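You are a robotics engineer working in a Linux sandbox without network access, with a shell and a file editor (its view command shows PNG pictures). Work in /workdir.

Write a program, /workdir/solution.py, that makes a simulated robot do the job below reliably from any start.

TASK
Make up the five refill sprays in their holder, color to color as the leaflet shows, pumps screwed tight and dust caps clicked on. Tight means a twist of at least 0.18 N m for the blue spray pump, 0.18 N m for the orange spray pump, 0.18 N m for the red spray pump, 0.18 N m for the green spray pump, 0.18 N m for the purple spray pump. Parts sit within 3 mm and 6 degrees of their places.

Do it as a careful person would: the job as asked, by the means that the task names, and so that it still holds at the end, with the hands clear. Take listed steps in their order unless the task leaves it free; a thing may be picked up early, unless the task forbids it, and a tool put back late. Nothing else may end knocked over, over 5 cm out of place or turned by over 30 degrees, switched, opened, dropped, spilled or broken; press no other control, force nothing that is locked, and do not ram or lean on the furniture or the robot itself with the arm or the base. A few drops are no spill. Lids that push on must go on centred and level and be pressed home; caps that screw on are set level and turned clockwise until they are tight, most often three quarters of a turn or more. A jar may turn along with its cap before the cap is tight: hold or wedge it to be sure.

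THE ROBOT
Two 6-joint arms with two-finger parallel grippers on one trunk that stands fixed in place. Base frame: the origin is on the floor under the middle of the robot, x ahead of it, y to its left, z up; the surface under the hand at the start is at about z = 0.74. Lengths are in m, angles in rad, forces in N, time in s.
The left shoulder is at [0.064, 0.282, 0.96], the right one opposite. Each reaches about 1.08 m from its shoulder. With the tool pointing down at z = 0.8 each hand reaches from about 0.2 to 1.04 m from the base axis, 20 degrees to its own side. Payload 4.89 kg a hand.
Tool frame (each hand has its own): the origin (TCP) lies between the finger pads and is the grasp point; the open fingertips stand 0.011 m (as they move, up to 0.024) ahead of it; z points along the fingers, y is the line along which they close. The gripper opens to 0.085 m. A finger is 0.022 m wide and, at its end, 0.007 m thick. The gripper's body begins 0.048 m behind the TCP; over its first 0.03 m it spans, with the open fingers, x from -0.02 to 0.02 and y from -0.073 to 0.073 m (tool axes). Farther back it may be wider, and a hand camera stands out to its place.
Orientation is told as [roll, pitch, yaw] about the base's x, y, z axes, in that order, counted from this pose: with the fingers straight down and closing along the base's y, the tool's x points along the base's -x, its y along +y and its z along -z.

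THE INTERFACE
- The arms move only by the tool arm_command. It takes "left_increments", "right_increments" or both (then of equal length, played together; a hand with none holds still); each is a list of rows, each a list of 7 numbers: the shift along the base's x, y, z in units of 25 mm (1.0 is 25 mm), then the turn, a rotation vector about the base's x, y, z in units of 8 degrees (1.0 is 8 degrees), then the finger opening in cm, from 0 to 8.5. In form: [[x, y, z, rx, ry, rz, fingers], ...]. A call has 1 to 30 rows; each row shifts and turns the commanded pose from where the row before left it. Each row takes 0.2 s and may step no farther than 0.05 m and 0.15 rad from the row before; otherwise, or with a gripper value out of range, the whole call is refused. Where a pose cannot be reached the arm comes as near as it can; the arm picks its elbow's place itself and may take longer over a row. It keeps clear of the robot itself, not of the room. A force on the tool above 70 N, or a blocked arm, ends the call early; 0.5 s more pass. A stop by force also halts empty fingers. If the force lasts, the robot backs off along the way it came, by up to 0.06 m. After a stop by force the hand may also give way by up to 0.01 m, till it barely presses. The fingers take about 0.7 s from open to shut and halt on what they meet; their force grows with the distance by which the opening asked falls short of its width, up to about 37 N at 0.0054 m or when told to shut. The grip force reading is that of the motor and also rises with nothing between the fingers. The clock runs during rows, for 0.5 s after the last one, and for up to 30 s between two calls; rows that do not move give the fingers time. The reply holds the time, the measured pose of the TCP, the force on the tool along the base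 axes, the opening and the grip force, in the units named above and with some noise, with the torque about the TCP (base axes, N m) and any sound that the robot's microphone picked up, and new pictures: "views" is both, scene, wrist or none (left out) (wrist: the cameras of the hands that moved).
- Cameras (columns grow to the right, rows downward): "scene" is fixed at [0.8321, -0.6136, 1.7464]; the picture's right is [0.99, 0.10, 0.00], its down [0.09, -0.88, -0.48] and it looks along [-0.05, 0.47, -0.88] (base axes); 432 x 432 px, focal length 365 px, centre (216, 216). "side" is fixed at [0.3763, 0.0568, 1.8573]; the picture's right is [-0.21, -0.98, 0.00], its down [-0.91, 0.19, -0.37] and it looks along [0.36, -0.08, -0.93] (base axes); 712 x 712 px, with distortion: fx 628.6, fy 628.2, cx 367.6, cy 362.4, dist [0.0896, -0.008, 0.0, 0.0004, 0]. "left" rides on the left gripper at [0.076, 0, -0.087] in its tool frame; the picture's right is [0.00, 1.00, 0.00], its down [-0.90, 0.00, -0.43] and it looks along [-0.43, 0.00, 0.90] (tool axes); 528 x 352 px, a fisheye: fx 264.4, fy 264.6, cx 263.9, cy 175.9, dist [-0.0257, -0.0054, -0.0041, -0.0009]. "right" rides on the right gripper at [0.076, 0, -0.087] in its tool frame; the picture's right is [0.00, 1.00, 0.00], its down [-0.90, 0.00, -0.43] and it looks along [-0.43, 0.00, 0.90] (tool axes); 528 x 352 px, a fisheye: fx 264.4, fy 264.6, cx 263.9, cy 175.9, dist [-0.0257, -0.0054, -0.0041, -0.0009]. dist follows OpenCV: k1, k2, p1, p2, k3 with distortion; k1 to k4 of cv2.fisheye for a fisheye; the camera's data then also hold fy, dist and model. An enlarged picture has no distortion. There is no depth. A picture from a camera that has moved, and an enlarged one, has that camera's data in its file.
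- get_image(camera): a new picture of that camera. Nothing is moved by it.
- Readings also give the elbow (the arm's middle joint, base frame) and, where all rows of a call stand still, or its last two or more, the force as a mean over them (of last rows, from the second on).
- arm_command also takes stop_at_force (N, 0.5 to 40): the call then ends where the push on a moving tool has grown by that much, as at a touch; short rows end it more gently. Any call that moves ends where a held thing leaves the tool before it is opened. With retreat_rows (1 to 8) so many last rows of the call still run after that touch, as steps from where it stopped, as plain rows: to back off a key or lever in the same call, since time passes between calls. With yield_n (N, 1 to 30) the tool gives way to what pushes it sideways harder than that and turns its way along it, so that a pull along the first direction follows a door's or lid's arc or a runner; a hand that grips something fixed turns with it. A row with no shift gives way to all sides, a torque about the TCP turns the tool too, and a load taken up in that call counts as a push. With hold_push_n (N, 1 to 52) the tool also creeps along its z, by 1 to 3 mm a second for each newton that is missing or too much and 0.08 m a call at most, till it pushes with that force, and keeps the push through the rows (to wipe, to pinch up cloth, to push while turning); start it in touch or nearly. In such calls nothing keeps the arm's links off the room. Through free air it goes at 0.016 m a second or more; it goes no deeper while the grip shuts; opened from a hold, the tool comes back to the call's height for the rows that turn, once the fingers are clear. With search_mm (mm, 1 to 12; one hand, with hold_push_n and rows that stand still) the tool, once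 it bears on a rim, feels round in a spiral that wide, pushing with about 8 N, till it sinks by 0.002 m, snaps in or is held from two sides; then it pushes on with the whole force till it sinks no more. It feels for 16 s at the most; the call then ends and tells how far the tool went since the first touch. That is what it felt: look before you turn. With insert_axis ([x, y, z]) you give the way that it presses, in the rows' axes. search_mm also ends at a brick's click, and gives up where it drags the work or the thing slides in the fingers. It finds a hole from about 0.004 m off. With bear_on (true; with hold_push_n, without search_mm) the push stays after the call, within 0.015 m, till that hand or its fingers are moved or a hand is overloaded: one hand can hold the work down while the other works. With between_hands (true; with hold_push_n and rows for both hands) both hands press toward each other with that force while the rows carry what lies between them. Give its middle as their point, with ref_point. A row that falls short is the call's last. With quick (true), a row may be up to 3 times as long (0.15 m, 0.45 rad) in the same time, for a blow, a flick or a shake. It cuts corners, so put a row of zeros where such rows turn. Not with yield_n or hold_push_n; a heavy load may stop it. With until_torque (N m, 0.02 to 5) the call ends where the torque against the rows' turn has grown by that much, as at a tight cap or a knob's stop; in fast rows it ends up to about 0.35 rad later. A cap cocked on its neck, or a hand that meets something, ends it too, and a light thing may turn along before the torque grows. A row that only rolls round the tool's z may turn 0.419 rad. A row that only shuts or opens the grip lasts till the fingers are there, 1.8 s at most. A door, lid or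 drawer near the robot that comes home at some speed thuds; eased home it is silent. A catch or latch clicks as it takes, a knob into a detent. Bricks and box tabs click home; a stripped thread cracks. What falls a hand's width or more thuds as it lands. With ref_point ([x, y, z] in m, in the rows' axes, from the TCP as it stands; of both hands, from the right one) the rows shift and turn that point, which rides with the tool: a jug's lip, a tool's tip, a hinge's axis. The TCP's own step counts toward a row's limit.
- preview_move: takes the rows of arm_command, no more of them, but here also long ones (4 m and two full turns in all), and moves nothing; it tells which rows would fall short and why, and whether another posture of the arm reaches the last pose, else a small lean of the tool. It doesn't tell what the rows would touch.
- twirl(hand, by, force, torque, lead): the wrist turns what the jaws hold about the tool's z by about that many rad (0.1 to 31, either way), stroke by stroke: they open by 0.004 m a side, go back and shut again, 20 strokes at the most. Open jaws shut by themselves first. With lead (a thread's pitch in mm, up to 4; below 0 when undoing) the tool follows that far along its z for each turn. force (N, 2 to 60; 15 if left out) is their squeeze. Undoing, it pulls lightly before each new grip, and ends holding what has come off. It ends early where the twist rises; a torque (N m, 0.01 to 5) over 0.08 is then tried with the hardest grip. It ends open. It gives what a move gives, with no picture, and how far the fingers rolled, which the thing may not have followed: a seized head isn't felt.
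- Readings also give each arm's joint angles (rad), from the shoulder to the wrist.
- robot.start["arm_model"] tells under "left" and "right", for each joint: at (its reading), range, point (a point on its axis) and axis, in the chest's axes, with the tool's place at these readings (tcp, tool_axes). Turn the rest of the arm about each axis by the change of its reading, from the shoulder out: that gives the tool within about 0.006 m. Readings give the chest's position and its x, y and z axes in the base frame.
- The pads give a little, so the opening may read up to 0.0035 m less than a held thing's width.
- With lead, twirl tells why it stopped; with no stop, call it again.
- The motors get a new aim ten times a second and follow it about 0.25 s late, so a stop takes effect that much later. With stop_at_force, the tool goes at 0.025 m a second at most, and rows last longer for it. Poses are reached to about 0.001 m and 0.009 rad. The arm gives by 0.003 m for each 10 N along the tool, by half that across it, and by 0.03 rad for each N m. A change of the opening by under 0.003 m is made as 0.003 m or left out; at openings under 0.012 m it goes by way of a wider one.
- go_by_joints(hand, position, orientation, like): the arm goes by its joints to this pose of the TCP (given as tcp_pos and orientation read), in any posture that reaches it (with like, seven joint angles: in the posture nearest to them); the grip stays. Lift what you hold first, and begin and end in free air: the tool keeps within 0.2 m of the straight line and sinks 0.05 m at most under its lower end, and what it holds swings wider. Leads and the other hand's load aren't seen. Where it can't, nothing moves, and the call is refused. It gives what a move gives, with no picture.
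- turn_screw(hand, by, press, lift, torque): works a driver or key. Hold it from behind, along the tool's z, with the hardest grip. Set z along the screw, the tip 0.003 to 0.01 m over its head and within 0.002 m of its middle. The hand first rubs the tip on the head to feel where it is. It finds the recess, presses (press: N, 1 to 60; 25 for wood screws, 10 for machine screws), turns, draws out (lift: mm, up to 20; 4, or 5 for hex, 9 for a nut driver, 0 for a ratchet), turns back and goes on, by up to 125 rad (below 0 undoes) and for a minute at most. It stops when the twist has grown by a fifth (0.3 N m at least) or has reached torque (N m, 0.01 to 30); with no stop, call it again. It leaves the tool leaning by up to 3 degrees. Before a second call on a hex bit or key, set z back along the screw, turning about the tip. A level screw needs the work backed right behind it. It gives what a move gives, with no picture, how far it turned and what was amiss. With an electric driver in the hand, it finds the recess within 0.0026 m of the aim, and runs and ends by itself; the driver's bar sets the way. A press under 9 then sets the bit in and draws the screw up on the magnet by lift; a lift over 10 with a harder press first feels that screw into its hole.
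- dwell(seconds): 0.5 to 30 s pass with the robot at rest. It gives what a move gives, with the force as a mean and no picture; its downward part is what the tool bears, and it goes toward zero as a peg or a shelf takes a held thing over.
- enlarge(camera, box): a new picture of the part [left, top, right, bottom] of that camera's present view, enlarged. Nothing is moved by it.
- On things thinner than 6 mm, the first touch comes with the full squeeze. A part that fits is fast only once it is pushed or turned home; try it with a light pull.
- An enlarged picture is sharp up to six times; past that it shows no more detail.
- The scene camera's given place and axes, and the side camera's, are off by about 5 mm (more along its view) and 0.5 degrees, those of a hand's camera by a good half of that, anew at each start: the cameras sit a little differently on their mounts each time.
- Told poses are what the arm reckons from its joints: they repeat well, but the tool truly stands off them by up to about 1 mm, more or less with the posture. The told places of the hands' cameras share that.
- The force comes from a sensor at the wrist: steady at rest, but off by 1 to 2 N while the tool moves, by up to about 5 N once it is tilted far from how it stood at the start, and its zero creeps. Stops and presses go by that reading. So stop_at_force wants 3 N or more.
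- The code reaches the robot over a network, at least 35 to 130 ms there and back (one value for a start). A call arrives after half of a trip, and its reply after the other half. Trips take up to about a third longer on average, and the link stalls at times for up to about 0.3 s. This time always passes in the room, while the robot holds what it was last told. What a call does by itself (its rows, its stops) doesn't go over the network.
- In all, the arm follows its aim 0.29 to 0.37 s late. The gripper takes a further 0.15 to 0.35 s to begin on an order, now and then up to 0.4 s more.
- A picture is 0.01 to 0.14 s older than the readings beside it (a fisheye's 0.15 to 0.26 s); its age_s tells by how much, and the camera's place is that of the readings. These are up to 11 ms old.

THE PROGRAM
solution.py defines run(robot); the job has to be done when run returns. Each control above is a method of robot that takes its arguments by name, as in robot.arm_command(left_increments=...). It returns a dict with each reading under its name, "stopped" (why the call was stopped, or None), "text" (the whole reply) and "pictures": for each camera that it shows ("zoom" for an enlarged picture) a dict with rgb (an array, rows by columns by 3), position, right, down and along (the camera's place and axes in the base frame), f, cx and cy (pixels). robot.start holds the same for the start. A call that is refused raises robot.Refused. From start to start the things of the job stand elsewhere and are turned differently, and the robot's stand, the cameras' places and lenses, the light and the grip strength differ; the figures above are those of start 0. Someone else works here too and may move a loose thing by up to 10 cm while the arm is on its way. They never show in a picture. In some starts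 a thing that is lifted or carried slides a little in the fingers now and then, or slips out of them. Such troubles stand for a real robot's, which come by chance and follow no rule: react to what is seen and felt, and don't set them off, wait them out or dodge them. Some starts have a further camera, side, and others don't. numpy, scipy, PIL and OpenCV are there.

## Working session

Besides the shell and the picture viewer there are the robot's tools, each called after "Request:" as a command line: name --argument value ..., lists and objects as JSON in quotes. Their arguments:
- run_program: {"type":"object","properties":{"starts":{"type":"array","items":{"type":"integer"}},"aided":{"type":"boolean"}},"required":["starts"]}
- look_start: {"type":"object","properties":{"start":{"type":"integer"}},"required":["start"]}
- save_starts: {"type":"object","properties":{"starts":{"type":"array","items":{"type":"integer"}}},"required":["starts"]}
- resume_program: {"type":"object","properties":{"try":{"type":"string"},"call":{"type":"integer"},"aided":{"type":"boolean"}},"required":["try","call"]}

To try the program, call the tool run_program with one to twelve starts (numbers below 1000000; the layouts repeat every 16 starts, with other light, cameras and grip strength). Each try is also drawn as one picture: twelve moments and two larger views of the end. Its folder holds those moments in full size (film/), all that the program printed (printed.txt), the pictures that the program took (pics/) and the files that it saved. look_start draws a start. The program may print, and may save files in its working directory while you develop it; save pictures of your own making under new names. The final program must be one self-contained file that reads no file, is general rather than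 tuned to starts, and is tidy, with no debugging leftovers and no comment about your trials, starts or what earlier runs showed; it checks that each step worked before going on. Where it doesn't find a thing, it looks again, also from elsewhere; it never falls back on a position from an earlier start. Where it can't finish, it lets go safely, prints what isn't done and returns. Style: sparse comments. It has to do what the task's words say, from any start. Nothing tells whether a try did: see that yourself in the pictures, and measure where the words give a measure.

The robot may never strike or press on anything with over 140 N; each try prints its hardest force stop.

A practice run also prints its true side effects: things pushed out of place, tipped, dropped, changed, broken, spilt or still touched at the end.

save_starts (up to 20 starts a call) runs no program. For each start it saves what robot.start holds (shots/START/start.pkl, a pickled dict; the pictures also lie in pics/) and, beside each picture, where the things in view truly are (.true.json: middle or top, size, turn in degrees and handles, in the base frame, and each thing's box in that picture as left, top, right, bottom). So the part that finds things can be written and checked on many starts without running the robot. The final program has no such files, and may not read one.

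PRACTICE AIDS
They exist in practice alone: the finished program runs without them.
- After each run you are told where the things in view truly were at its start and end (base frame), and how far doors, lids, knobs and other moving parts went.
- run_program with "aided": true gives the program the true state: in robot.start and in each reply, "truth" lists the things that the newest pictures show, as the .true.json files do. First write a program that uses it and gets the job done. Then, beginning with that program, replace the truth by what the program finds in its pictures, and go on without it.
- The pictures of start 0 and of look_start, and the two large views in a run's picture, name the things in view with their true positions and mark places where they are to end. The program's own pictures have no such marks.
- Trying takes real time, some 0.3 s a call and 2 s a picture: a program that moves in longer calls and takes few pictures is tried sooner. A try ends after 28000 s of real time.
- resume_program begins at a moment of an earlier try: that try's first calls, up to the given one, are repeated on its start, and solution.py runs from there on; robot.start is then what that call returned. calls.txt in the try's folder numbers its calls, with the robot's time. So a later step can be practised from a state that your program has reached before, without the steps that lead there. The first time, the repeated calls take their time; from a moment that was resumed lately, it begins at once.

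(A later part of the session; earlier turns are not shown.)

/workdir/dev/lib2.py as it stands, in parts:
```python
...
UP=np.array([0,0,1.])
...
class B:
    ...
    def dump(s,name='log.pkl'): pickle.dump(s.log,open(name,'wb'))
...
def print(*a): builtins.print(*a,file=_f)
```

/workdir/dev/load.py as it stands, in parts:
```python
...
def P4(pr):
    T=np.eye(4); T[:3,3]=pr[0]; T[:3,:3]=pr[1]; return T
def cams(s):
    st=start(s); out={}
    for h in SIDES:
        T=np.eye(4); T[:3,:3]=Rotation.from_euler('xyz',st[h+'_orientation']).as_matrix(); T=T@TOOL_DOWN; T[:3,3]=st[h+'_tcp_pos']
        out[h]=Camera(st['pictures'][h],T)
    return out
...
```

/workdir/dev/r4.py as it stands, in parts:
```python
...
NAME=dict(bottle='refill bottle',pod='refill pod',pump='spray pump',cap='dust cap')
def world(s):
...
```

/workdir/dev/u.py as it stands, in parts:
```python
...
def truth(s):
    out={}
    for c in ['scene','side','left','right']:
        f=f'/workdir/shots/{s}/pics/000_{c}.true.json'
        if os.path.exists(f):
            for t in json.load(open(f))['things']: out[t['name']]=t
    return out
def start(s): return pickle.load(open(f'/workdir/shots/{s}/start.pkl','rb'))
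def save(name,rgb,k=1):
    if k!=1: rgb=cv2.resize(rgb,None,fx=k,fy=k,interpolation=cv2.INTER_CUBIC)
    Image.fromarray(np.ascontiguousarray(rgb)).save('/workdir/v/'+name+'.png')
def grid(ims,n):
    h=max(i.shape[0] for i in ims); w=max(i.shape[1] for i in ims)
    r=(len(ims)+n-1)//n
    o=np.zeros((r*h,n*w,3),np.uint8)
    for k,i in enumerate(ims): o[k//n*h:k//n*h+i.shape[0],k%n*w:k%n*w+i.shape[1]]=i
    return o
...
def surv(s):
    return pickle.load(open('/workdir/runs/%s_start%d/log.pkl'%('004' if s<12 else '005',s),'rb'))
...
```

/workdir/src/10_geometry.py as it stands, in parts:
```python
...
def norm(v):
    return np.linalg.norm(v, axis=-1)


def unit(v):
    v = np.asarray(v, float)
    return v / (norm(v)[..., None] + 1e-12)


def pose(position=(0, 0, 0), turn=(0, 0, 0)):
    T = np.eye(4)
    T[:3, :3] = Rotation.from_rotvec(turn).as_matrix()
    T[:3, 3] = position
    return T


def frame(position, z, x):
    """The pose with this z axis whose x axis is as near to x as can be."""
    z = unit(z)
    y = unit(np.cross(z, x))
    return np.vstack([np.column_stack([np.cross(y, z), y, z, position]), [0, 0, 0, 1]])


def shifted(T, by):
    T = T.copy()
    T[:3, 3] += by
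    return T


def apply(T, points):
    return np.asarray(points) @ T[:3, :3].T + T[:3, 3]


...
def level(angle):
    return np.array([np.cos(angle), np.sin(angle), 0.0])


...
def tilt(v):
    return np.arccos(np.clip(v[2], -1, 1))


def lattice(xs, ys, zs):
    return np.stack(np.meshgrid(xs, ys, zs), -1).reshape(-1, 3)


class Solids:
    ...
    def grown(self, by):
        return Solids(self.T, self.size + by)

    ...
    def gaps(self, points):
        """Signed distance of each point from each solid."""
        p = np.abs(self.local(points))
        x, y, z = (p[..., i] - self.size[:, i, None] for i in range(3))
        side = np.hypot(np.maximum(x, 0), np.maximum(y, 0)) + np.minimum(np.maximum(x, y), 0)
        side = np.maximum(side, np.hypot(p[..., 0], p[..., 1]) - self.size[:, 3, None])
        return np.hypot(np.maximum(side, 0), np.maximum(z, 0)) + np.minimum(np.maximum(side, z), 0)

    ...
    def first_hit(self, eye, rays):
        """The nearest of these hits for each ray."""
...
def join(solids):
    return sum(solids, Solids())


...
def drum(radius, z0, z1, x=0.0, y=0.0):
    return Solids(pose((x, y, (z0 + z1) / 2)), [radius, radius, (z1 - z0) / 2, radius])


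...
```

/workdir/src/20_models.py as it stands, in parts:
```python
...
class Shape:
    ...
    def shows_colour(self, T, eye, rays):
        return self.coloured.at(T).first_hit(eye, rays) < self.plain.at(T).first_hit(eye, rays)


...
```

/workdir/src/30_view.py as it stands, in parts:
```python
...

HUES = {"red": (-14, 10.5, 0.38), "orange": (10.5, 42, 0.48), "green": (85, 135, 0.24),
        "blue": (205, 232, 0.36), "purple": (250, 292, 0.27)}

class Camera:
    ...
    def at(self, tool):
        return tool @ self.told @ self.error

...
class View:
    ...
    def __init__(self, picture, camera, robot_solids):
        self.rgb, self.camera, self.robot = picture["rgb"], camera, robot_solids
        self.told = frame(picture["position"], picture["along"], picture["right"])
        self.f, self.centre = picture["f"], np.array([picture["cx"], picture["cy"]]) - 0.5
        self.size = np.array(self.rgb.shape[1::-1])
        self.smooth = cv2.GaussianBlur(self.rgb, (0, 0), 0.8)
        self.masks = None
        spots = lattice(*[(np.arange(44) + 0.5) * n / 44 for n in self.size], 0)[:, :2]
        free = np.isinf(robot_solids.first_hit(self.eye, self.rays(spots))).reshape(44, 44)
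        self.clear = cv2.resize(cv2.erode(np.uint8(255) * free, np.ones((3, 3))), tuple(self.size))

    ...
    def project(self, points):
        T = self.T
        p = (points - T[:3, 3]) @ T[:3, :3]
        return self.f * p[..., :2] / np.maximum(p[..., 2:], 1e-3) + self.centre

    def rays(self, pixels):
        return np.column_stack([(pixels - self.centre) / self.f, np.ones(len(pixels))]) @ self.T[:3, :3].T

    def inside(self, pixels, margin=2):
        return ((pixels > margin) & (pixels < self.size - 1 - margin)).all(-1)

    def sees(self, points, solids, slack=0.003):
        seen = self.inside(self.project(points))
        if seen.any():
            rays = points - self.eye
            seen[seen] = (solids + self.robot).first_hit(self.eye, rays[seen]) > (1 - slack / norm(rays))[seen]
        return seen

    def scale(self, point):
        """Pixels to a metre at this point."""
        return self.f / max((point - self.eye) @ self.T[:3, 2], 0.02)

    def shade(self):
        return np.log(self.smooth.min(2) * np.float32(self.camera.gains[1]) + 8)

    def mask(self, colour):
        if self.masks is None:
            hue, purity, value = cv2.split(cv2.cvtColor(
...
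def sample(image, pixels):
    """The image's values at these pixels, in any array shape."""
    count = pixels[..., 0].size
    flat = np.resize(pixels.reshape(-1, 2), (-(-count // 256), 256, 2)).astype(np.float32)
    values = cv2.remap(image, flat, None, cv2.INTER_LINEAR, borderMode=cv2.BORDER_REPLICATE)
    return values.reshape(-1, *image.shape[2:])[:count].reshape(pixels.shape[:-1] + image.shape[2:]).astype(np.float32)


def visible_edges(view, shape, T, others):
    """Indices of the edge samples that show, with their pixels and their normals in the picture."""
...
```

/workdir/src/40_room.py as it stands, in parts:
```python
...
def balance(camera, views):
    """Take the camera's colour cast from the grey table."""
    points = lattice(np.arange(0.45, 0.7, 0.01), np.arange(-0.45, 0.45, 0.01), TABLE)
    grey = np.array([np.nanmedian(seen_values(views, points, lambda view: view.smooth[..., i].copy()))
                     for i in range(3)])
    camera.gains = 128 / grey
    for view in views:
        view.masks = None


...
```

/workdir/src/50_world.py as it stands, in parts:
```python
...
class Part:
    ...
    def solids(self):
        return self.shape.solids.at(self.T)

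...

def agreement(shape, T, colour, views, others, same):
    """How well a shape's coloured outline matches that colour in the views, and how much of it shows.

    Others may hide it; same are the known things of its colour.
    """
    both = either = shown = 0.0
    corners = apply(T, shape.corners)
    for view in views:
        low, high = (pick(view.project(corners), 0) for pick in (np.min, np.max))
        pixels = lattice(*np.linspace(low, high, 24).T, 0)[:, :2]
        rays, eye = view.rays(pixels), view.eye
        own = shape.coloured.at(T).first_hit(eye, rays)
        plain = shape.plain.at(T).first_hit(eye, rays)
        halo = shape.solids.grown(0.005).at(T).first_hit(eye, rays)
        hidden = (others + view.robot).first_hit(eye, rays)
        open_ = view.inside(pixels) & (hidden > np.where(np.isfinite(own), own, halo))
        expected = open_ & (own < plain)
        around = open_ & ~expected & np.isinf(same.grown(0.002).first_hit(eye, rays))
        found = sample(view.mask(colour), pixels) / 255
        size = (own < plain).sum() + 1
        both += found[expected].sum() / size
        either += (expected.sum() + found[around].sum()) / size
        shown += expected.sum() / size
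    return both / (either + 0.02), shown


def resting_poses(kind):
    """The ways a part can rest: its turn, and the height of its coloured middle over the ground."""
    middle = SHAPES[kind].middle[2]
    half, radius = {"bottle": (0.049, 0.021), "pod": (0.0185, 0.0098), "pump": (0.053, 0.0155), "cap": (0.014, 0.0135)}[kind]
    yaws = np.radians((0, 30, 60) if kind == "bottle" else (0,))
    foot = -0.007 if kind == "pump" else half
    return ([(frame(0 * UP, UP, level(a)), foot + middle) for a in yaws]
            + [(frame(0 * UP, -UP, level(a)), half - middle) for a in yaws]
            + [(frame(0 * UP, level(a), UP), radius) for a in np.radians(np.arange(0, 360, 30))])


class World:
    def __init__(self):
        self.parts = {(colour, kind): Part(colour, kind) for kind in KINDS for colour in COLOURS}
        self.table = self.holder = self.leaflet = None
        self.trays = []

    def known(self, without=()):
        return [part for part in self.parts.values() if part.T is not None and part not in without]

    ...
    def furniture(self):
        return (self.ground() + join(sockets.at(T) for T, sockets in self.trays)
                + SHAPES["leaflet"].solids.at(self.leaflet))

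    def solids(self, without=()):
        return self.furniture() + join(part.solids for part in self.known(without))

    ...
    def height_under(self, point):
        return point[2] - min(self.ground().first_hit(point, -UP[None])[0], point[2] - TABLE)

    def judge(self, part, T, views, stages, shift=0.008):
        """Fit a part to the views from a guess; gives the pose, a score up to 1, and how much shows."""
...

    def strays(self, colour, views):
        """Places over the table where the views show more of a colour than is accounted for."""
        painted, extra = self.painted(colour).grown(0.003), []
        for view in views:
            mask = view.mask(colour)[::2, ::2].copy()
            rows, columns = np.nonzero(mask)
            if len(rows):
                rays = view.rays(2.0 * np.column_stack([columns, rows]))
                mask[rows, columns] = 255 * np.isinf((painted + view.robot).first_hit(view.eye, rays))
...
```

View /workdir/v/a.png

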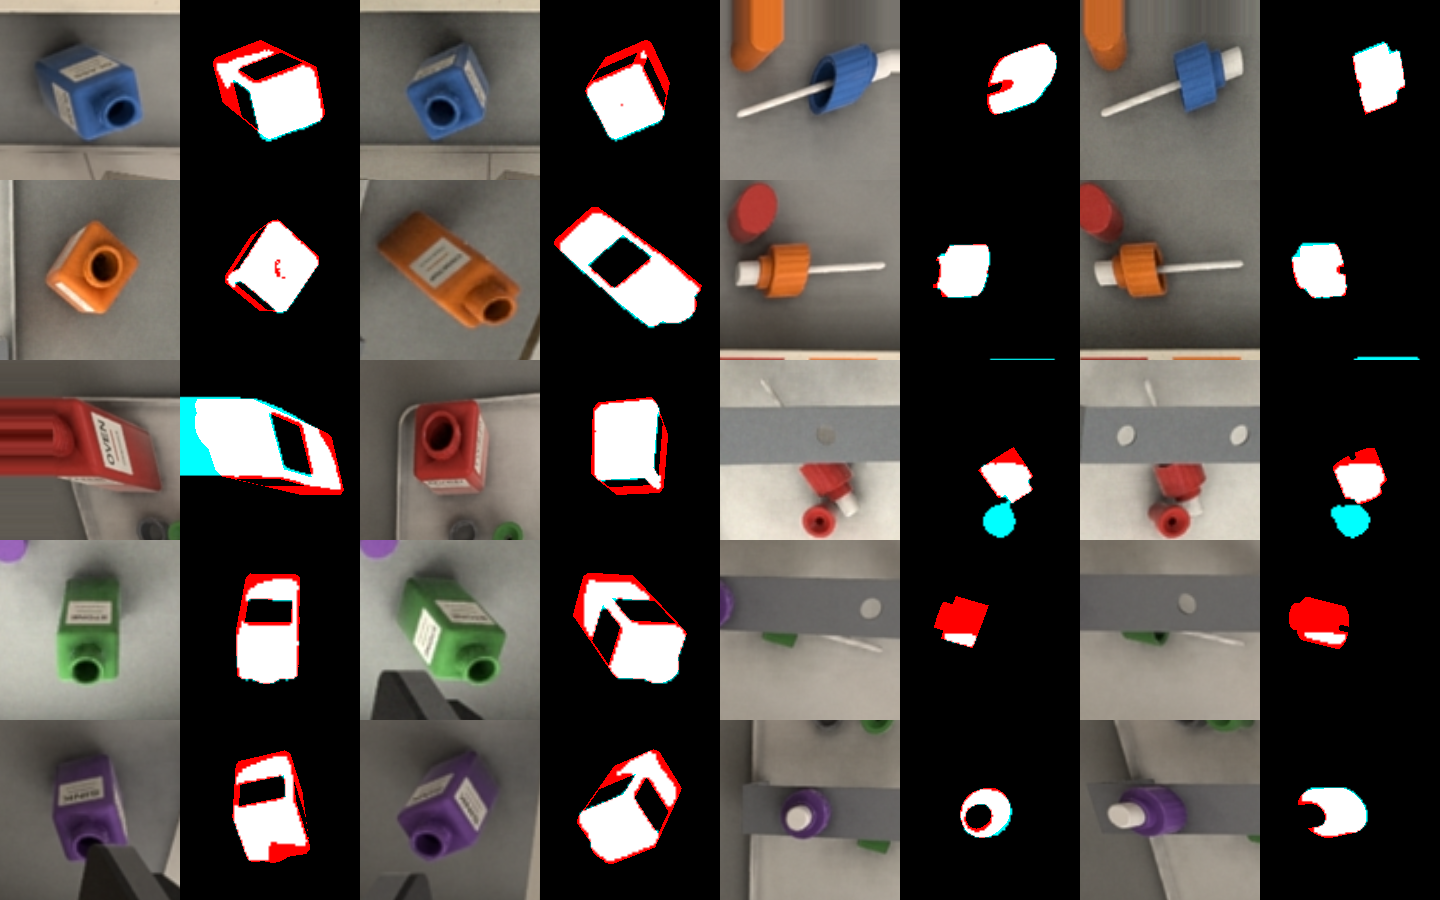

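```bash
cd /workdir/dev; export OMP_NUM_THREADS=1 OPENBLAS_NUM_THREADS=1
cat > r6.py <<'E'
from r4 import *
import multiprocessing as mp
def one(s):
    W,V,C=world(s); tr=truth(s); F={c:[] for c in COLOURS}; B={c:[] for c in COLOURS}
    allp=join(drum(.04,-.06,.06).at(pose(t['centre'])) for n,t in tr.items() if any(k in n for k in NAME.values()))
    d=pickle.load(open('/workdir/dev/w%d.pkl'%s,'rb'))
    allp+=join(drum(.04,-.06,.06).at(T) for T in d['parts'].values() if T is not None)
    for v in V:
        hue,pur,val=cv2.split(cv2.cvtColor((v.smooth*v.camera.gains).astype(np.float32),cv2.COLOR_RGB2HSV)); hue=(hue+30)%360-30
        px=lattice(np.arange(0,528,3),np.arange(0,528,3),0)[:,:2]; r=v.rays(px); P=v.eye+r*((TABLE-v.eye[2])/np.minimum(r[:,2],-.01))[:,None]
        ok=((P[:,:2]>W.table[0])&(P[:,:2]<W.table[1])).all(1)&np.isinf((allp+v.robot+SHAPES['leaflet'].solids.grown(.01).at(W.leaflet)+SHAPES['holder'].coloured.grown(.004).at(W.holder)).first_hit(v.eye,r))
        h,p=sample(hue,px[ok]),sample(pur,px[ok]); vv=sample(val,px[ok])
        for c,(lo,hi,_) in HUES.items():
            B[c].append(p[(h>lo)&(h<hi)&(p*vv>9)])
            t=tr.get(c+' refill bottle')
            if t:
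                T=pose(t['centre'],np.radians(t['yaw'])*UP); sh=SHAPES['bottle']
                own=sh.coloured.grown(-.003).at(T).first_hit(v.eye,r); e=np.isfinite(own)&np.isinf(sh.plain.grown(.002).at(T).first_hit(v.eye,r)*np.where(sh.plain.grown(.002).at(T).first_hit(v.eye,r)<own,1,np.inf))&((W.furniture()+v.robot).first_hit(v.eye,r)>own)
                if e.any(): F[c].append(np.stack([sample(pur,px[e]),sample(hue,px[e])],1))
    return s,{c:np.concatenate(x) if x else np.zeros((0,2)) for c,x in F.items()},{c:np.concatenate(x) for c,x in B.items()}
with mp.Pool(2) as P: R=P.map(one,range(16))
for c in COLOURS:
    f=np.concatenate([r[1][c] for r in R]); print(c,'fg purity',np.percentile(f[:,0],[2,5,10,25,50,75]).round(2),'hue',np.percentile(f[:,1],[2,5,50,95,98]).round())
    for th in (.12,.16,.2,.25,.3,.35,.4,.45): print('    bg>',th,[int((r[2][c]>th).sum()) for r in R])
E
python r6.py
```

```text
blue fg purity [0.23 0.33 0.41 0.55 0.62 0.66] hue [216. 217. 218. 222. 225.]
    bg> 0.12 [5, 1, 0, 0, 0, 0, 0, 0, 0, 6, 0, 0, 2, 0, 0, 0]
    bg> 0.16 [0, 0, 0, 0, 0, 0, 0, 0, 0, 1, 0, 0, 0, 0, 0, 0]
    bg> 0.2 [0, 0, 0, 0, 0, 0, 0, 0, 0, 0, 0, 0, 0, 0, 0, 0]
    bg> 0.25 [0, 0, 0, 0, 0, 0, 0, 0, 0, 0, 0, 0, 0, 0, 0, 0]
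    bg> 0.3 [0, 0, 0, 0, 0, 0, 0, 0, 0, 0, 0, 0, 0, 0, 0, 0]
    bg> 0.35 [0, 0, 0, 0, 0, 0, 0, 0, 0, 0, 0, 0, 0, 0, 0, 0]
    bg> 0.4 [0, 0, 0, 0, 0, 0, 0, 0, 0, 0, 0, 0, 0, 0, 0, 0]
    bg> 0.45 [0, 0, 0, 0, 0, 0, 0, 0, 0, 0, 0, 0, 0, 0, 0, 0]
orange fg purity [0.41 0.53 0.61 0.73 0.79 0.83] hue [13. 17. 23. 25. 26.]
    bg> 0.12 [3322, 2841, 2293, 2228, 4566, 4091, 2104, 2680, 2548, 2050, 2968, 2391, 2723, 2759, 2729, 2005]
    bg> 0.16 [1926, 1547, 1187, 1164, 2205, 1389, 1070, 1104, 1054, 1080, 1611, 1006, 1565, 1114, 1264, 1009]
    bg> 0.2 [916, 775, 407, 444, 953, 442, 514, 344, 394, 396, 1042, 332, 904, 460, 584, 310]
    bg> 0.25 [385, 409, 61, 192, 417, 54, 166, 44, 40, 75, 653, 46, 539, 205, 237, 27]
    bg> 0.3 [273, 322, 2, 111, 242, 1, 92, 1, 1, 21, 506, 2, 462, 131, 157, 1]
    bg> 0.35 [210, 276, 0, 65, 207, 0, 58, 0, 0, 6, 317, 0, 351, 82, 103, 0]
    bg> 0.4 [99, 175, 0, 18, 129, 0, 23, 0, 0, 1, 142, 0, 236, 45, 50, 0]
    bg> 0.45 [45, 4, 0, 3, 46, 0, 0, 0, 0, 0, 51, 0, 62, 24, 12, 0]
red fg purity [0.35 0.45 0.54 0.65 0.7  0.75] hue [-0.  1.  2.  4.  6.]
    bg> 0.12 [0, 0, 0, 0, 1, 0, 1, 0, 0, 0, 0, 1, 0, 0, 0, 0]
    bg> 0.16 [0, 0, 0, 0, 0, 0, 0, 0, 0, 0, 0, 0, 0, 0, 0, 0]
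    bg> 0.2 [0, 0, 0, 0, 0, 0, 0, 0, 0, 0, 0, 0, 0, 0, 0, 0]
    bg> 0.25 [0, 0, 0, 0, 0, 0, 0, 0, 0, 0, 0, 0, 0, 0, 0, 0]
    bg> 0.3 [0, 0, 0, 0, 0, 0, 0, 0, 0, 0, 0, 0, 0, 0, 0, 0]
    bg> 0.35 [0, 0, 0, 0, 0, 0, 0, 0, 0, 0, 0, 0, 0, 0, 0, 0]
    bg> 0.4 [0, 0, 0, 0, 0, 0, 0, 0, 0, 0, 0, 0, 0, 0, 0, 0]
    bg> 0.45 [0, 0, 0, 0, 0, 0, 0, 0, 0, 0, 0, 0, 0, 0, 0, 0]
green fg purity [0.17 0.22 0.29 0.39 0.44 0.48] hue [103. 107. 113. 119. 122.]
    bg> 0.12 [0, 0, 0, 0, 0, 89, 0, 0, 0, 0, 0, 0, 0, 0, 0, 61]
    bg> 0.16 [0, 0, 0, 0, 0, 81, 0, 0, 0, 0, 0, 0, 0, 0, 0, 58]
    bg> 0.2 [0, 0, 0, 0, 0, 72, 0, 0, 0, 0, 0, 0, 0, 0, 0, 49]
    bg> 0.25 [0, 0, 0, 0, 0, 68, 0, 0, 0, 0, 0, 0, 0, 0, 0, 42]
    bg> 0.3 [0, 0, 0, 0, 0, 58, 0, 0, 0, 0, 0, 0, 0, 0, 0, 33]
    bg> 0.35 [0, 0, 0, 0, 0, 50, 0, 0, 0, 0, 0, 0, 0, 0, 0, 26]
    bg> 0.4 [0, 0, 0, 0, 0, 37, 0, 0, 0, 0, 0, 0, 0, 0, 0, 17]
    bg> 0.45 [0, 0, 0, 0, 0, 29, 0, 0, 0, 0, 0, 0, 0, 0, 0, 8]
purple fg purity [0.22 0.29 0.37 0.47 0.51 0.54] hue [266. 267. 271. 275. 277.]
    bg> 0.12 [12, 0, 0, 0, 0, 0, 0, 0, 0, 0, 11, 0, 0, 60, 0, 0]
    bg> 0.16 [10, 0, 0, 0, 0, 0, 0, 0, 0, 0, 10, 0, 0, 55, 0, 0]
    bg> 0.2 [8, 0, 0, 0, 0, 0, 0, 0, 0, 0, 9, 0, 0, 51, 0, 0]
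    bg> 0.25 [7, 0, 0, 0, 0, 0, 0, 0, 0, 0, 4, 0, 0, 48, 0, 0]
    bg> 0.3 [6, 0, 0, 0, 0, 0, 0, 0, 0, 0, 3, 0, 0, 39, 0, 0]
    bg> 0.35 [6, 0, 0, 0, 0, 0, 0, 0, 0, 0, 2, 0, 0, 34, 0, 0]
    bg> 0.4 [6, 0, 0, 0, 0, 0, 0, 0, 0, 0, 2, 0, 0, 26, 0, 0]
    bg> 0.45 [5, 0, 0, 0, 0, 0, 0, 0, 0, 0, 1, 0, 0, 22, 0, 0]
```

```bash
cd /workdir; export OMP_NUM_THREADS=1 OPENBLAS_NUM_THREADS=1
python - <<'E'
import re
p='src/30_view.py'; s=open(p).read()
s=s.replace('''HUES = {"red": (-14, 10.5, 0.38), "orange": (10.5, 42, 0.48), "green": (85, 135, 0.24),
        "blue": (205, 232, 0.36), "purple": (250, 292, 0.27)}''','''HUES = {"red": (-14, 10.5, 0.3), "orange": (10.5, 40, 0.45), "green": (85, 135, 0.18),
        "blue": (205, 232, 0.25), "purple": (250, 292, 0.21)}''')
open(p,'w').write(s)
p='src/50_world.py'; s=open(p).read()
a=s.index('def agreement'); b=s.index('class World')
s=s[:a]+'''def agreement(shape, T, colour, views, others, same):
    """How well a shape's coloured outline matches that colour in the views, and how much of it shows.

    Others may hide it; same are the known things of its colour.
    """
    both = either = shown = 0.0
    corners = apply(T, shape.corners)
    coloured, plain, halo = shape.coloured.at(T), shape.plain.at(T), shape.coloured.grown(0.007).at(T)
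    for view in views:
        low, high = (pick(view.project(corners), 0) for pick in (np.min, np.max))
        pixels = lattice(*np.linspace(low, high, 26).T, 0)[:, :2]
        rays, eye = view.rays(pixels), view.eye
        own, white = coloured.first_hit(eye, rays), plain.first_hit(eye, rays)
        depth = np.where(np.isfinite(own), own, halo.first_hit(eye, rays))
        open_ = view.inside(pixels) & ((others + view.robot).first_hit(eye, rays) > depth)
        expected = open_ & (own < white)
        around = open_ & ~expected & np.isinf(same.grown(0.002).first_hit(eye, rays))
        found = sample(view.mask(colour), pixels) / 255
        size = (own < white).sum() + 1
        both += found[expected].sum() / size
        either += (expected.sum() + found[around].sum()) / size
        shown += expected.sum() / size
    return both / (either + 0.02), shown


def resting_poses(kind, tipped):
    """The ways a part can rest: the height of its coloured middle over the ground, and its turns."""
    middle = SHAPES[kind].middle[2]
    half, radius = {"bottle": (0.049, 0.021), "pod": (0.0185, 0.0098), "pump": (0.053, 0.0155), "cap": (0.014, 0.0135)}[kind]
    yaws = np.radians((0, 22, 45, 68) if kind == "bottle" else (0,))
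    standing = (-0.007 if kind == "pump" else half) + middle, [frame(0 * UP, UP, level(a)) for a in yaws]
    lying = radius, [frame(0 * UP, level(a), UP) for a in np.radians(np.arange(0, 360, 30))]
    upturned = half - middle, [frame(0 * UP, -UP, level(a)) for a in yaws]
    return [standing, lying, upturned][:3 if tipped else 1 + (kind == "pump")]


def tube_poses(middle, views, others):
    """Poses of a lying pump about its collar that put its dip tube on a bright line."""
    yaw, rise, aside = lattice(np.radians(np.arange(0, 360, 2.5)), (-0.3, 0, 0.15), (-0.003, 0, 0.003)).T
    axis = np.column_stack([np.cos(yaw) * np.cos(rise), np.sin(yaw) * np.cos(rise), np.sin(rise)])
    across = unit(np.cross(axis, UP))
    centre = middle + aside[:, None] * across
    points = centre[:, None] - np.linspace(0.02, 0.068, 7)[:, None] * axis[:, None]
    total, count = np.zeros(len(yaw)), np.full(len(yaw), 5.0)
    for view in views:
        seen = view.sees(points.reshape(-1, 3), others).reshape(len(yaw), -1)
        side = 0.0035 * unit(np.cross(axis, middle - view.eye))[:, None]
        left, on, right = (sample(view.shade(), view.project(points + s * side)) for s in (-1, 0, 1))
        total += (seen * np.clip(on - np.maximum(left, right), -0.03, 0.1)).sum(1)
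        count += seen.sum(1)
    score, found = total / count, []
    for _ in range(3):
        best = score.argmax()
        found.append(frame(centre[best] - SHAPES["pump"].middle[2] * axis[best], axis[best], UP))
        score[axis @ axis[best] > 0.94] = -1
    return found


'''+s[b:]
a=s.index('    def strays')
s=s[:a]+'''    def patches(self, colour, views):
        """Each view's mask of what is not accounted for in a colour, and its patches: ray and area."""
        painted, found = self.painted(colour).grown(0.003), []
        for view in views:
            mask = view.mask(colour)[::2, ::2].copy()
            rows, columns = np.nonzero(mask)
            if len(rows):
                rays = view.rays(2.0 * np.column_stack([columns, rows]))
                mask[rows, columns] = 255 * np.isinf((painted + view.robot).first_hit(view.eye, rays))
            patches = []
            for outline in cv2.findContours(mask, cv2.RETR_EXTERNAL, cv2.CHAIN_APPROX_SIMPLE)[0]:
                hull = cv2.convexHull(outline)
                moments = cv2.moments(hull)
                if cv2.contourArea(outline) > 3:
                    cv2.fillConvexPoly(mask, hull, 255)
                    centre = np.array([[moments["m10"], moments["m01"]]]) / moments["m00"]
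                    patches.append((view.rays(2 * centre)[0], 4 * moments["m00"]))
            found.append((view, cv2.GaussianBlur(mask, (0, 0), view.f / 100), patches))
        return found

    def seeds(self, kind, height, patches):
        """Places at a height over the ground where the views agree on a patch fit for this kind."""
        usual = {"bottle": 0.0035, "pod": 0.0006, "pump": 0.0009, "cap": 0.0008}[kind]
        points, merit = [], []
        for view, _, found in patches:
            for (ray, area), ground in itertools.product(found, TABLE + np.array([0, 0.004, 0.04, 0.072])):
                point = view.eye + ray * (ground + height - view.eye[2]) / min(ray[2], -0.1)
                share = area / view.scale(point) ** 2 / norm(ray) / usual
                if (0.08 < share < 4 and np.all(point[:2] > self.table[0]) and np.all(point[:2] < self.table[1])
                        and abs(self.height_under(point + 0.002 * UP) - ground) < (0.002 if ground < 0.77 else 0.03)):
                    points.append(point)
                    merit.append(-0.3 * abs(np.log(share)))
        if not points:
            return []
        points, solids = np.array(points), self.solids()
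        seen = np.array([view.sees(points, solids) for view, _, _ in patches])
        covered = np.array([sample(mask, view.project(points) / 2) / 255 for view, mask, _ in patches])
        votes = (seen * covered).sum(0) / (seen.sum(0) + 0.3)
        kept = []
        for i in np.argsort(-(votes + merit)):
            if (votes[i] > 0.3 or seen[:, i].sum() < 2) and all(norm(points[i] - other) > 0.009 for other in kept):
                kept.append(points[i])
        return kept[:5]

    def guesses(self, part, patches, tipped):
        """Scored poses of a part that would account for some of the patches."""
        others, same, rough = self.solids([part]), self.painted(part.colour, [part]), []
        for height, turns in resting_poses(part.kind, tipped):
            for point in self.seeds(part.kind, height, patches):
                views = best_views([view for view, _, _ in patches], point, others)
                poses = [shifted(turn, point - apply(turn, part.shape.middle)) for turn in turns]
                scores = [agreement(part.shape, T, part.colour, views[:3], others, same)[0] for T in poses]
                rough.append((max(scores), poses[np.argmax(scores)], views))
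        found = []
        for match, T, views in sorted(rough, key=lambda guess: -guess[0])[:5 if tipped else 3]:
            if match > 0.25:
                T, score, shown = self.settle(part, T, views, 0.012)
                if shown > 0.45:
                    found.append((score - 0.04 * (part.kind != "pump" and T[2, 2] < 0.9), part, T))
        return found

    def settle(self, part, T, views, reach):
        """Judge a guess, and for a lying pump the other ways that it could point."""
        stages = [step for step in (0.012, 0.008, 0.005, 0.003, 0.002, 0.0015) if step <= reach]
        best = self.judge(part, T, views, stages)
        if part.kind == "pump" and abs(T[2, 2]) < 0.7 and best[1] > 0.25:
            for T in tube_poses(apply(best[0], part.shape.middle), views, self.solids([part])):
                best = max(best, self.judge(part, T, views, (0.003, 0.002, 0.002, 0.0015)), key=lambda found: found[1])
        return best

    def discover(self, views):
        """Find the parts whose places are not known; the surest first, since they hide others."""
        for kinds, least, tipped in ((KINDS[:1], 0.65, False), (KINDS, 0.72, False), (KINDS, 0.6, True), (KINDS, 0.45, True)):
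            for colour in COLOURS:
                lost = [self.parts[colour, kind] for kind in kinds if self.parts[colour, kind].T is None]
                patches = self.patches(colour, views) if lost else None
                found = [guess for part in lost for guess in self.guesses(part, patches, tipped)]
                for score, part, T in sorted(found, key=lambda guess: -guess[0]):
                    taken = join(other.solids for other in self.known())
                    if score > least and part.T is None and taken.gaps(apply(T, part.shape.body)).min(initial=1) > -0.005:
                        part.T, part.score = T, score
'''
s=s.replace('''class World:''','''def best_views(views, point, others):
    """The few views that show a point best."""
    views = [view for view in views if view.inside(view.project(point), -20)]
    return sorted(views, key=lambda view: -view.scale(point) * (1 + view.sees(point[None], others)[0]))[:5]


class World:''')
open(p,'w').write(s)
p='src/30_view.py'; s=open(p).read()
s=s.replace('''    def shade(self):
        return np.log(self.smooth.min(2) * np.float32(self.camera.gains[1]) + 8)
''','''    def shade(self):
        if self.grey is None:
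            self.grey = np.log(self.smooth.min(2) * np.float32(self.camera.gains[1]) + 8)
        return self.grey
''').replace("        self.masks = None\n        spots","        self.masks = self.grey = None\n        spots")
open(p,'w').write(s)
p='src/40_room.py'; s=open(p).read()
s=s.replace("        view.masks = None","        view.masks = view.grey = None")
open(p,'w').write(s)
E
cd dev; cat > r7.py <<'E'
from r4 import *
import multiprocessing as mp
def one(s):
    W,V,C=world(s); tr=truth(s); t1=time.time(); W.discover(V)
    o='%d %.0fs '%(s,time.time()-t1)
    for p in W.parts.values():
        t=tr.get(p.colour+' '+NAME[p.kind])
        if p.T is None: o+='MISSING %s %s; '%(p,t and t['centre']); continue
        e=norm(p.T[:3,3]-t['centre'])*1e3 if t else 0; dt=abs(np.degrees(tilt(p.T[:3,2]))-t['tilt']) if t else 0
        if e>5 or dt>12 or p.score<.66 or (p.kind!='pump' and p.T[2,2]<.98): o+='%s %.2f e%.0f dt%.0f tilt%.0f; '%(p,p.score,e,dt,np.degrees(tilt(p.T[:3,2])))
    d=pickle.load(open('/workdir/dev/w%d.pkl'%s,'rb')); d['parts']={k:p.T for k,p in W.parts.items()}; pickle.dump(d,open('/workdir/dev/w%d.pkl'%s,'wb'))
    return o
if __name__=='__main__':
    with mp.Pool(2) as P:
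        for o in P.imap(one,eval(sys.argv[1])): print(o,flush=True)
E
python r7.py "range(16)"
```

```text
0 10s blue pod 0.64 e1 dt1 tilt1; orange pod 0.63 e3 dt0 tilt0; red pump 0.66 e2 dt6 tilt84; 
1 11s red pod 0.65 e1 dt1 tilt1; 
2 8s 
3 7s 
4 9s red pump 0.66 e5 dt12 tilt102; 
5 8s blue bottle 0.65 e1 dt0 tilt0; red bottle 0.65 e2 dt1 tilt1; red pump 0.55 e31 dt90 tilt0; 
6 8s 
7 7s 
8 8s 
9 14s blue bottle 0.63 e2 dt1 tilt1; green bottle 0.65 e1 dt1 tilt1; blue pod 0.64 e2 dt0 tilt0; orange pod 0.62 e4 dt1 tilt1; blue cap 0.65 e3 dt1 tilt1; orange cap 0.62 e462 dt1 tilt1; 
10 8s orange pod 0.60 e2 dt0 tilt0; purple pump 0.54 e0 dt0 tilt86; 
11 7s 
12 8s red pump 0.71 e7 dt16 tilt106; 
13 8s 
14 7s 
15 10s green bottle 0.65 e4 dt0 tilt0; green pump 0.61 e0 dt0 tilt91; 
```

```bash
cd /workdir/dev; export OMP_NUM_THREADS=1 OPENBLAS_NUM_THREADS=1
cat > r5.py <<'E'
from r4 import *
ims=[]
for s,c,k in eval(sys.argv[1]):
    W,V,C=world(s); tr=truth(s)
    d=pickle.load(open('/workdir/dev/w%d.pkl'%s,'rb'))
    p=W.parts[c,k]; T=d['parts'][c,k]
    for q in W.parts: W.parts[q].T=d['parts'][q]
    vs=best_views(V,apply(T,p.shape.middle),W.solids([p]))[:4]
    row=[]
    for v in vs:
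        u=v.project(T[:3,3]); r=.065*v.scale(T[:3,3])
        px=lattice(np.linspace(u[0]-r,u[0]+r,180),np.linspace(u[1]-r,u[1]+r,180),0)[:,:2]
        rgb=sample(v.rgb,px).reshape(180,180,3).astype(np.uint8)
        for q in visible_edges(v,p.shape,T,W.solids([p]))[1][::2]:
            q=((q-u+r)/(2*r)*179).round().astype(int)
            if (q>=0).all() and (q<180).all(): rgb[q[1],q[0]]=(255,255,0)
        e=p.shape.shows_colour(T,v.eye,v.rays(px)).reshape(180,180); m=sample(v.mask(c),px).reshape(180,180)
        row+= [rgb,np.dstack([e*255,m,m]).astype(np.uint8)]
    ims+=row+[row[0]*0]*(8-len(row))
save('a',grid(ims,8))
E
python r5.py "[(5,'red','pump'),(9,'orange','cap'),(9,'blue','bottle'),(10,'purple','pump'),(12,'red','pump'),(15,'green','pump')]"
```

```text
(no output)
```

View /workdir/v/a.png

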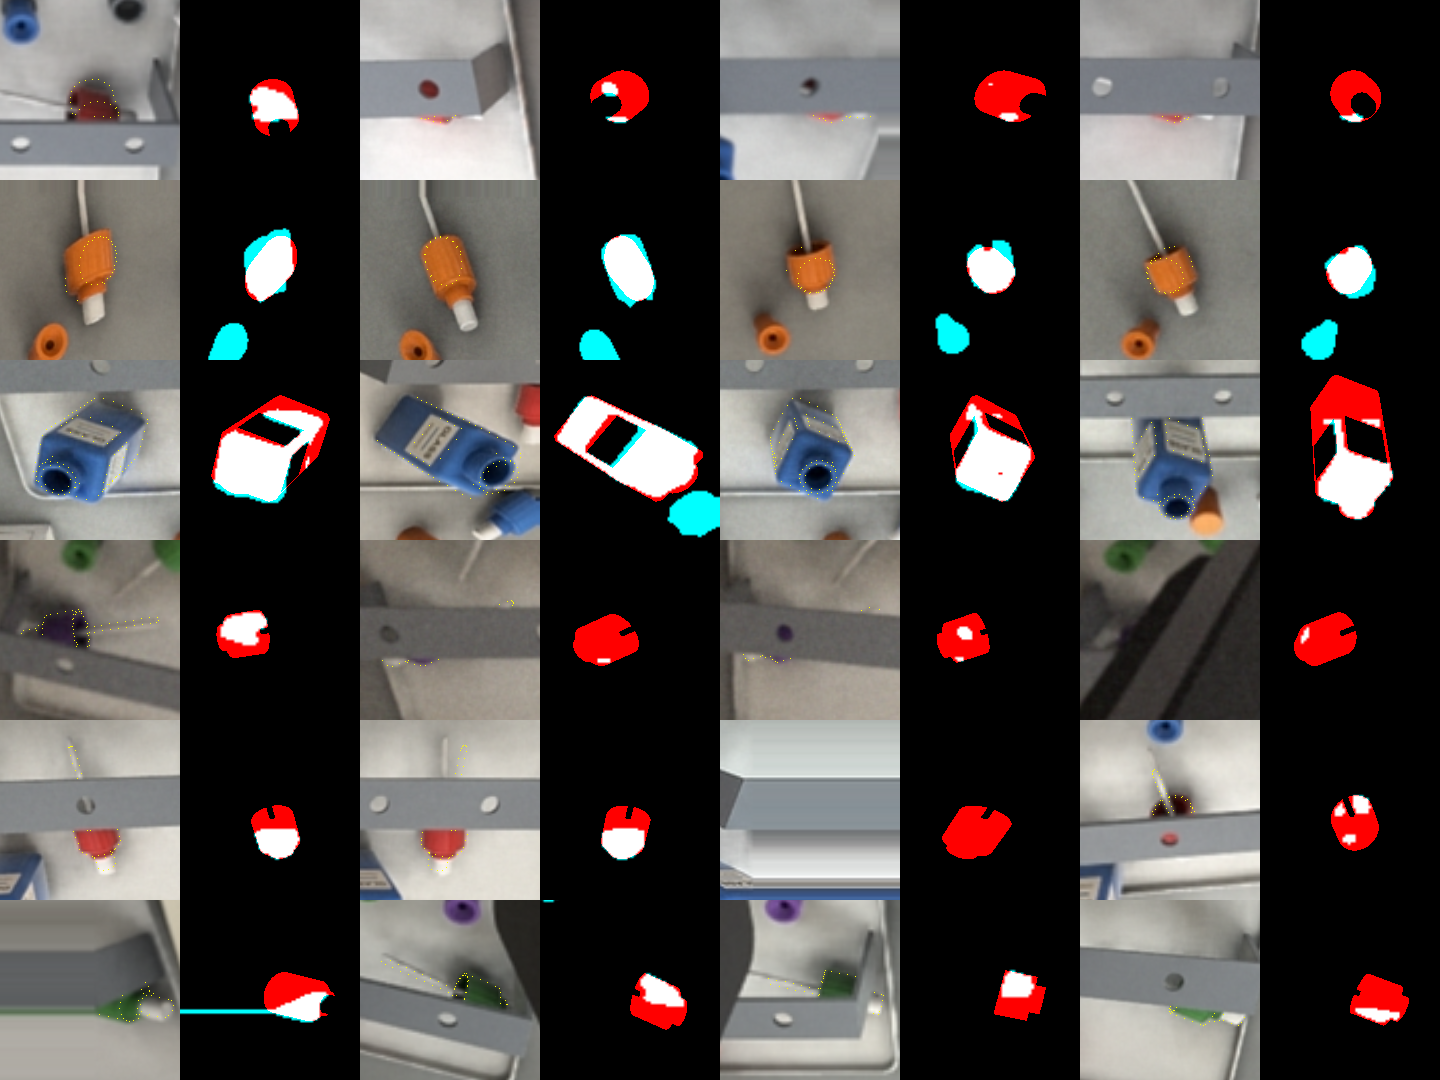

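```bash
cd /workdir/dev; export OMP_NUM_THREADS=1 OPENBLAS_NUM_THREADS=1
python - <<'E'
from load import *
np.set_printoptions(precision=3,suppress=True,linewidth=200)
C=cams(1)
for e in surv(1):
    T=P4(e['pose']); c=T@C[e['hand']].told
    print(e['hand'][0],e['tag'],T[:3,3],'z',T[:3,2],'x',T[:3,0],e['box'],'f%.0f c %.0f %.0f'%(e['f'],e['cx'],e['cy']),'dAxis',np.array(e['along'])-c[:3,2],np.array(e['q'])[[0,-1]])
for e in pickle.load(open('/workdir/runs/011_start1/log.pkl','rb')):
    T=P4(e['pose']); c=T@C[e['hand']].told
    print(e['hand'][0],e['tag'],e.get('box'),'f%.0f c %.0f %.0f'%(e['f'],e['cx'],e['cy']),'dAxis',np.array(e['along'])-c[:3,2],e['rgb'].shape)
st=start(1); print([k for k in st]); print({k:v for k,v in st['pictures']['left'].items() if k!='rgb'})
E
grep -n "twirl" -A3 ../runs/011_start1/calls.txt | head -20; grep -n "rolled" ../runs/01*/dbg.txt | cut -c1-420 | head
```

```text
l survey [0.52  0.48  1.119] z [ 0.     0.099 -0.995] x [-1.  0.  0.] [94, 40, 434, 220] f302 c 264 339 dAxis [0.001 0.    0.   ] [-0.374 -0.375]
l survey [0.8   0.479 1.12 ] z [-0.005  0.101 -0.995] x [-1.     0.002  0.005] [94, 40, 434, 220] f302 c 264 339 dAxis [ 0.001 -0.001  0.   ] [-0.229 -0.232]
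l survey [0.8   0.2   1.121] z [ 0.003 -0.002 -1.   ] x [-1.    -0.    -0.003] [94, 40, 434, 220] f302 c 264 339 dAxis [0. 0. 0.] [0.113 0.115]
l survey [0.52  0.201 1.12 ] z [-0.004 -0.002 -1.   ] x [-1.    -0.001  0.004] [94, 40, 434, 220] f302 c 264 339 dAxis [0.001 0.    0.001] [0.178 0.18 ]
l holder [0.758 0.06  0.987] z [ 0.003  0.002 -1.   ] x [-1.     0.004 -0.003] [144, 0, 381, 229] f442 c 268 411 dAxis [ 0.    -0.001  0.   ] [0.305 0.302]
l holder [0.753 0.019 0.859] z [ 0.001  0.004 -1.   ] x [-0.268  0.963  0.004] [143, 0, 381, 229] f439 c 269 411 dAxis [ 0.001 -0.001  0.   ] [ 0.358 -0.941]
l holder [0.711 0.06  0.89 ] z [ 0.57  -0.003 -0.822] x [-0.822  0.    -0.57 ] [144, 0, 382, 228] f439 c 266 412 dAxis [-0.    -0.001 -0.   ] [0.396 0.332]
l holder [0.753 0.101 0.86 ] z [ 0.001 -0.004 -1.   ] x [-0.266 -0.964  0.004] [144, 0, 381, 230] f442 c 268 410 dAxis [0.002 0.001 0.001] [0.255 1.557]
r survey [ 0.52  -0.28   1.119] z [-0.003 -0.297 -0.955] x [-1.     0.003  0.002] [94, 40, 434, 220] f302 c 264 339 dAxis [ 0. -0.  0.] [0.164 0.176]
r survey [ 0.8  -0.28  1.12] z [ 0.    -0.297 -0.955] x [-1.  0.  0.] [94, 40, 434, 220] f302 c 264 339 dAxis [-0.001 -0.001 -0.   ] [0.103 0.108]
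r survey [ 0.8   -0.06   1.121] z [ 0.005  0.004 -1.   ] x [-1.    -0.002 -0.005] [94, 40, 434, 220] f302 c 264 339 dAxis [-0.001 -0.001 -0.001] [0.29  0.288]
r survey [ 0.52  -0.059  1.12 ] z [-0.004 -0.002 -1.   ] x [-1.     0.002  0.004] [94, 40, 434, 220] f302 c 264 339 dAxis [-0. -0. -0.] [0.433 0.435]
r holder [0.758 0.06  0.987] z [ 0.002 -0.    -1.   ] x [-1.     0.002 -0.002] [145, 0, 383, 231] f439 c 264 409 dAxis [-0.002 -0.    -0.001] [0.443 0.445]
r holder [0.754 0.019 0.86 ] z [-0.002 -0.001 -1.   ] x [-0.267  0.964 -0.   ] [144, 0, 383, 231] f437 c 265 408 dAxis [-0.001  0.002 -0.001] [0.401 1.7  ]
r holder [0.71  0.061 0.891] z [ 0.565  0.001 -0.825] x [-0.825  0.    -0.565] [144, 0, 382, 231] f439 c 266 409 dAxis [-0.    -0.    -0.001] [0.56  0.476]
r holder [0.753 0.1   0.86 ] z [-0.006  0.002 -1.   ] x [-0.268 -0.963 -0.   ] [145, 0, 384, 233] f437 c 262 406 dAxis [ 0.002 -0.001  0.   ] [ 0.487 -0.812]
r tip in [235, 141, 313, 219] f1756 c 194 236 dAxis [ 0.001 -0.001 -0.001] (528, 528, 3)
l down [183, 146, 344, 306] f759 c 265 95 dAxis [ 0.    -0.002  0.001] (528, 528, 3)
r down [232, 129, 309, 206] f1780 c 218 322 dAxis [ 0.001 -0.001 -0.001] (528, 528, 3)
r free [232, 129, 309, 206] f1780 c 218 322 dAxis [ 0.001 -0.001 -0.001] (528, 528, 3)
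l top [206, 109, 316, 220] f1214 c 278 320 dAxis [0.001 0.    0.   ] (528, 528, 3)
r around [233, 135, 311, 212] f1759 c 208 280 dAxis [ 0.001 -0.001 -0.001] (528, 528, 3)
r shut [233, 135, 311, 212] f1759 c 208 280 dAxis [ 0.001 -0.001 -0.001] (528, 528, 3)
r twirl [233, 135, 311, 212] f1759 c 208 280 dAxis [ 0.001 -0.001 -0.001] (528, 528, 3)
r twirl [233, 135, 311, 212] f1759 c 208 280 dAxis [ 0.001 -0.001 -0.001] (528, 528, 3)
r twirl [233, 135, 311, 212] f1759 c 208 280 dAxis [ 0.001 -0.001 -0.001] (528, 528, 3)
['stopped', 'text', 't', 'left_tcp_pos', 'left_orientation', 'left_force', 'left_moment', 'left_grip_width', 'left_finger_force', 'left_joint angles', 'left_elbow', 'right_tcp_pos', 'right_orientation', 'right_force', 'right_moment', 'right_grip_width', 'right_finger_force', 'right_joint angles', 'right_elbow', 'chest position', 'chest axes', 'pictures', 'arm_model']
{'position': array([0.475, 0.45 , 1.16 ]), 'right': array([-0.001,  1.   ,  0.001]), 'down': array([0.902, 0.   , 0.432]), 'along': array([ 0.432,  0.001, -0.902]), 'f': 264.4, 'cx': 263.9, 'cy': 175.9, 'fy': 264.6, 'dist': array([-0.026, -0.005, -0.004, -0.001]), 'model': 'fisheye', 'age_s': 0.215}
89:89 162.9 s twirl
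90-90 163.0 s get_image
91-91 163.0 s enlarge
92:92 194.6 s twirl
93-93 194.7 s get_image
94-94 194.7 s enlarge
95:95 226.1 s twirl
96-96 226.1 s get_image
97-97 226.2 s enlarge
../runs/011_start1/dbg.txt:17: l [0.7497, 0.1276, 0.8671] F [0.2, -0.1, -0.2] M [0.04, 0.03, 0.0] w 0.0451 0.2 ('fingers rolled', 6.301) ('strokes', 3)
../runs/011_start1/dbg.txt:25:fingers rolled: 6.301
../runs/011_start1/dbg.txt:33: l [0.7505, 0.1281, 0.8642] F [0.2, 0.4, 0.0] M [-0.09, 0.04, -0.01] w 0.0451 0.0 ('fingers rolled', 6.301) ('strokes', 3)
../runs/011_start1/dbg.txt:41:fingers rolled: 6.301
../runs/011_start1/dbg.txt:49: l [0.75, 0.1271, 0.8614] F [0.6, -0.2, -0.5] M [0.04, 0.09, -0.02] w 0.0451 0.1 ('fingers rolled', 6.301) ('strokes', 3)
../runs/011_start1/dbg.txt:57:fingers rolled: 6.301
../runs/012_start1/dbg.txt:3: l [0.7502, 0.1269, 0.8616] F [0.6, 0.1, 0.3] M [0.0, 0.1, 0.0] w 0.0451 0.1 ('stopped', 'the twist at the wrist rose to the torque asked for') ('fingers rolled', 0.227) ('strokes', 2)
```

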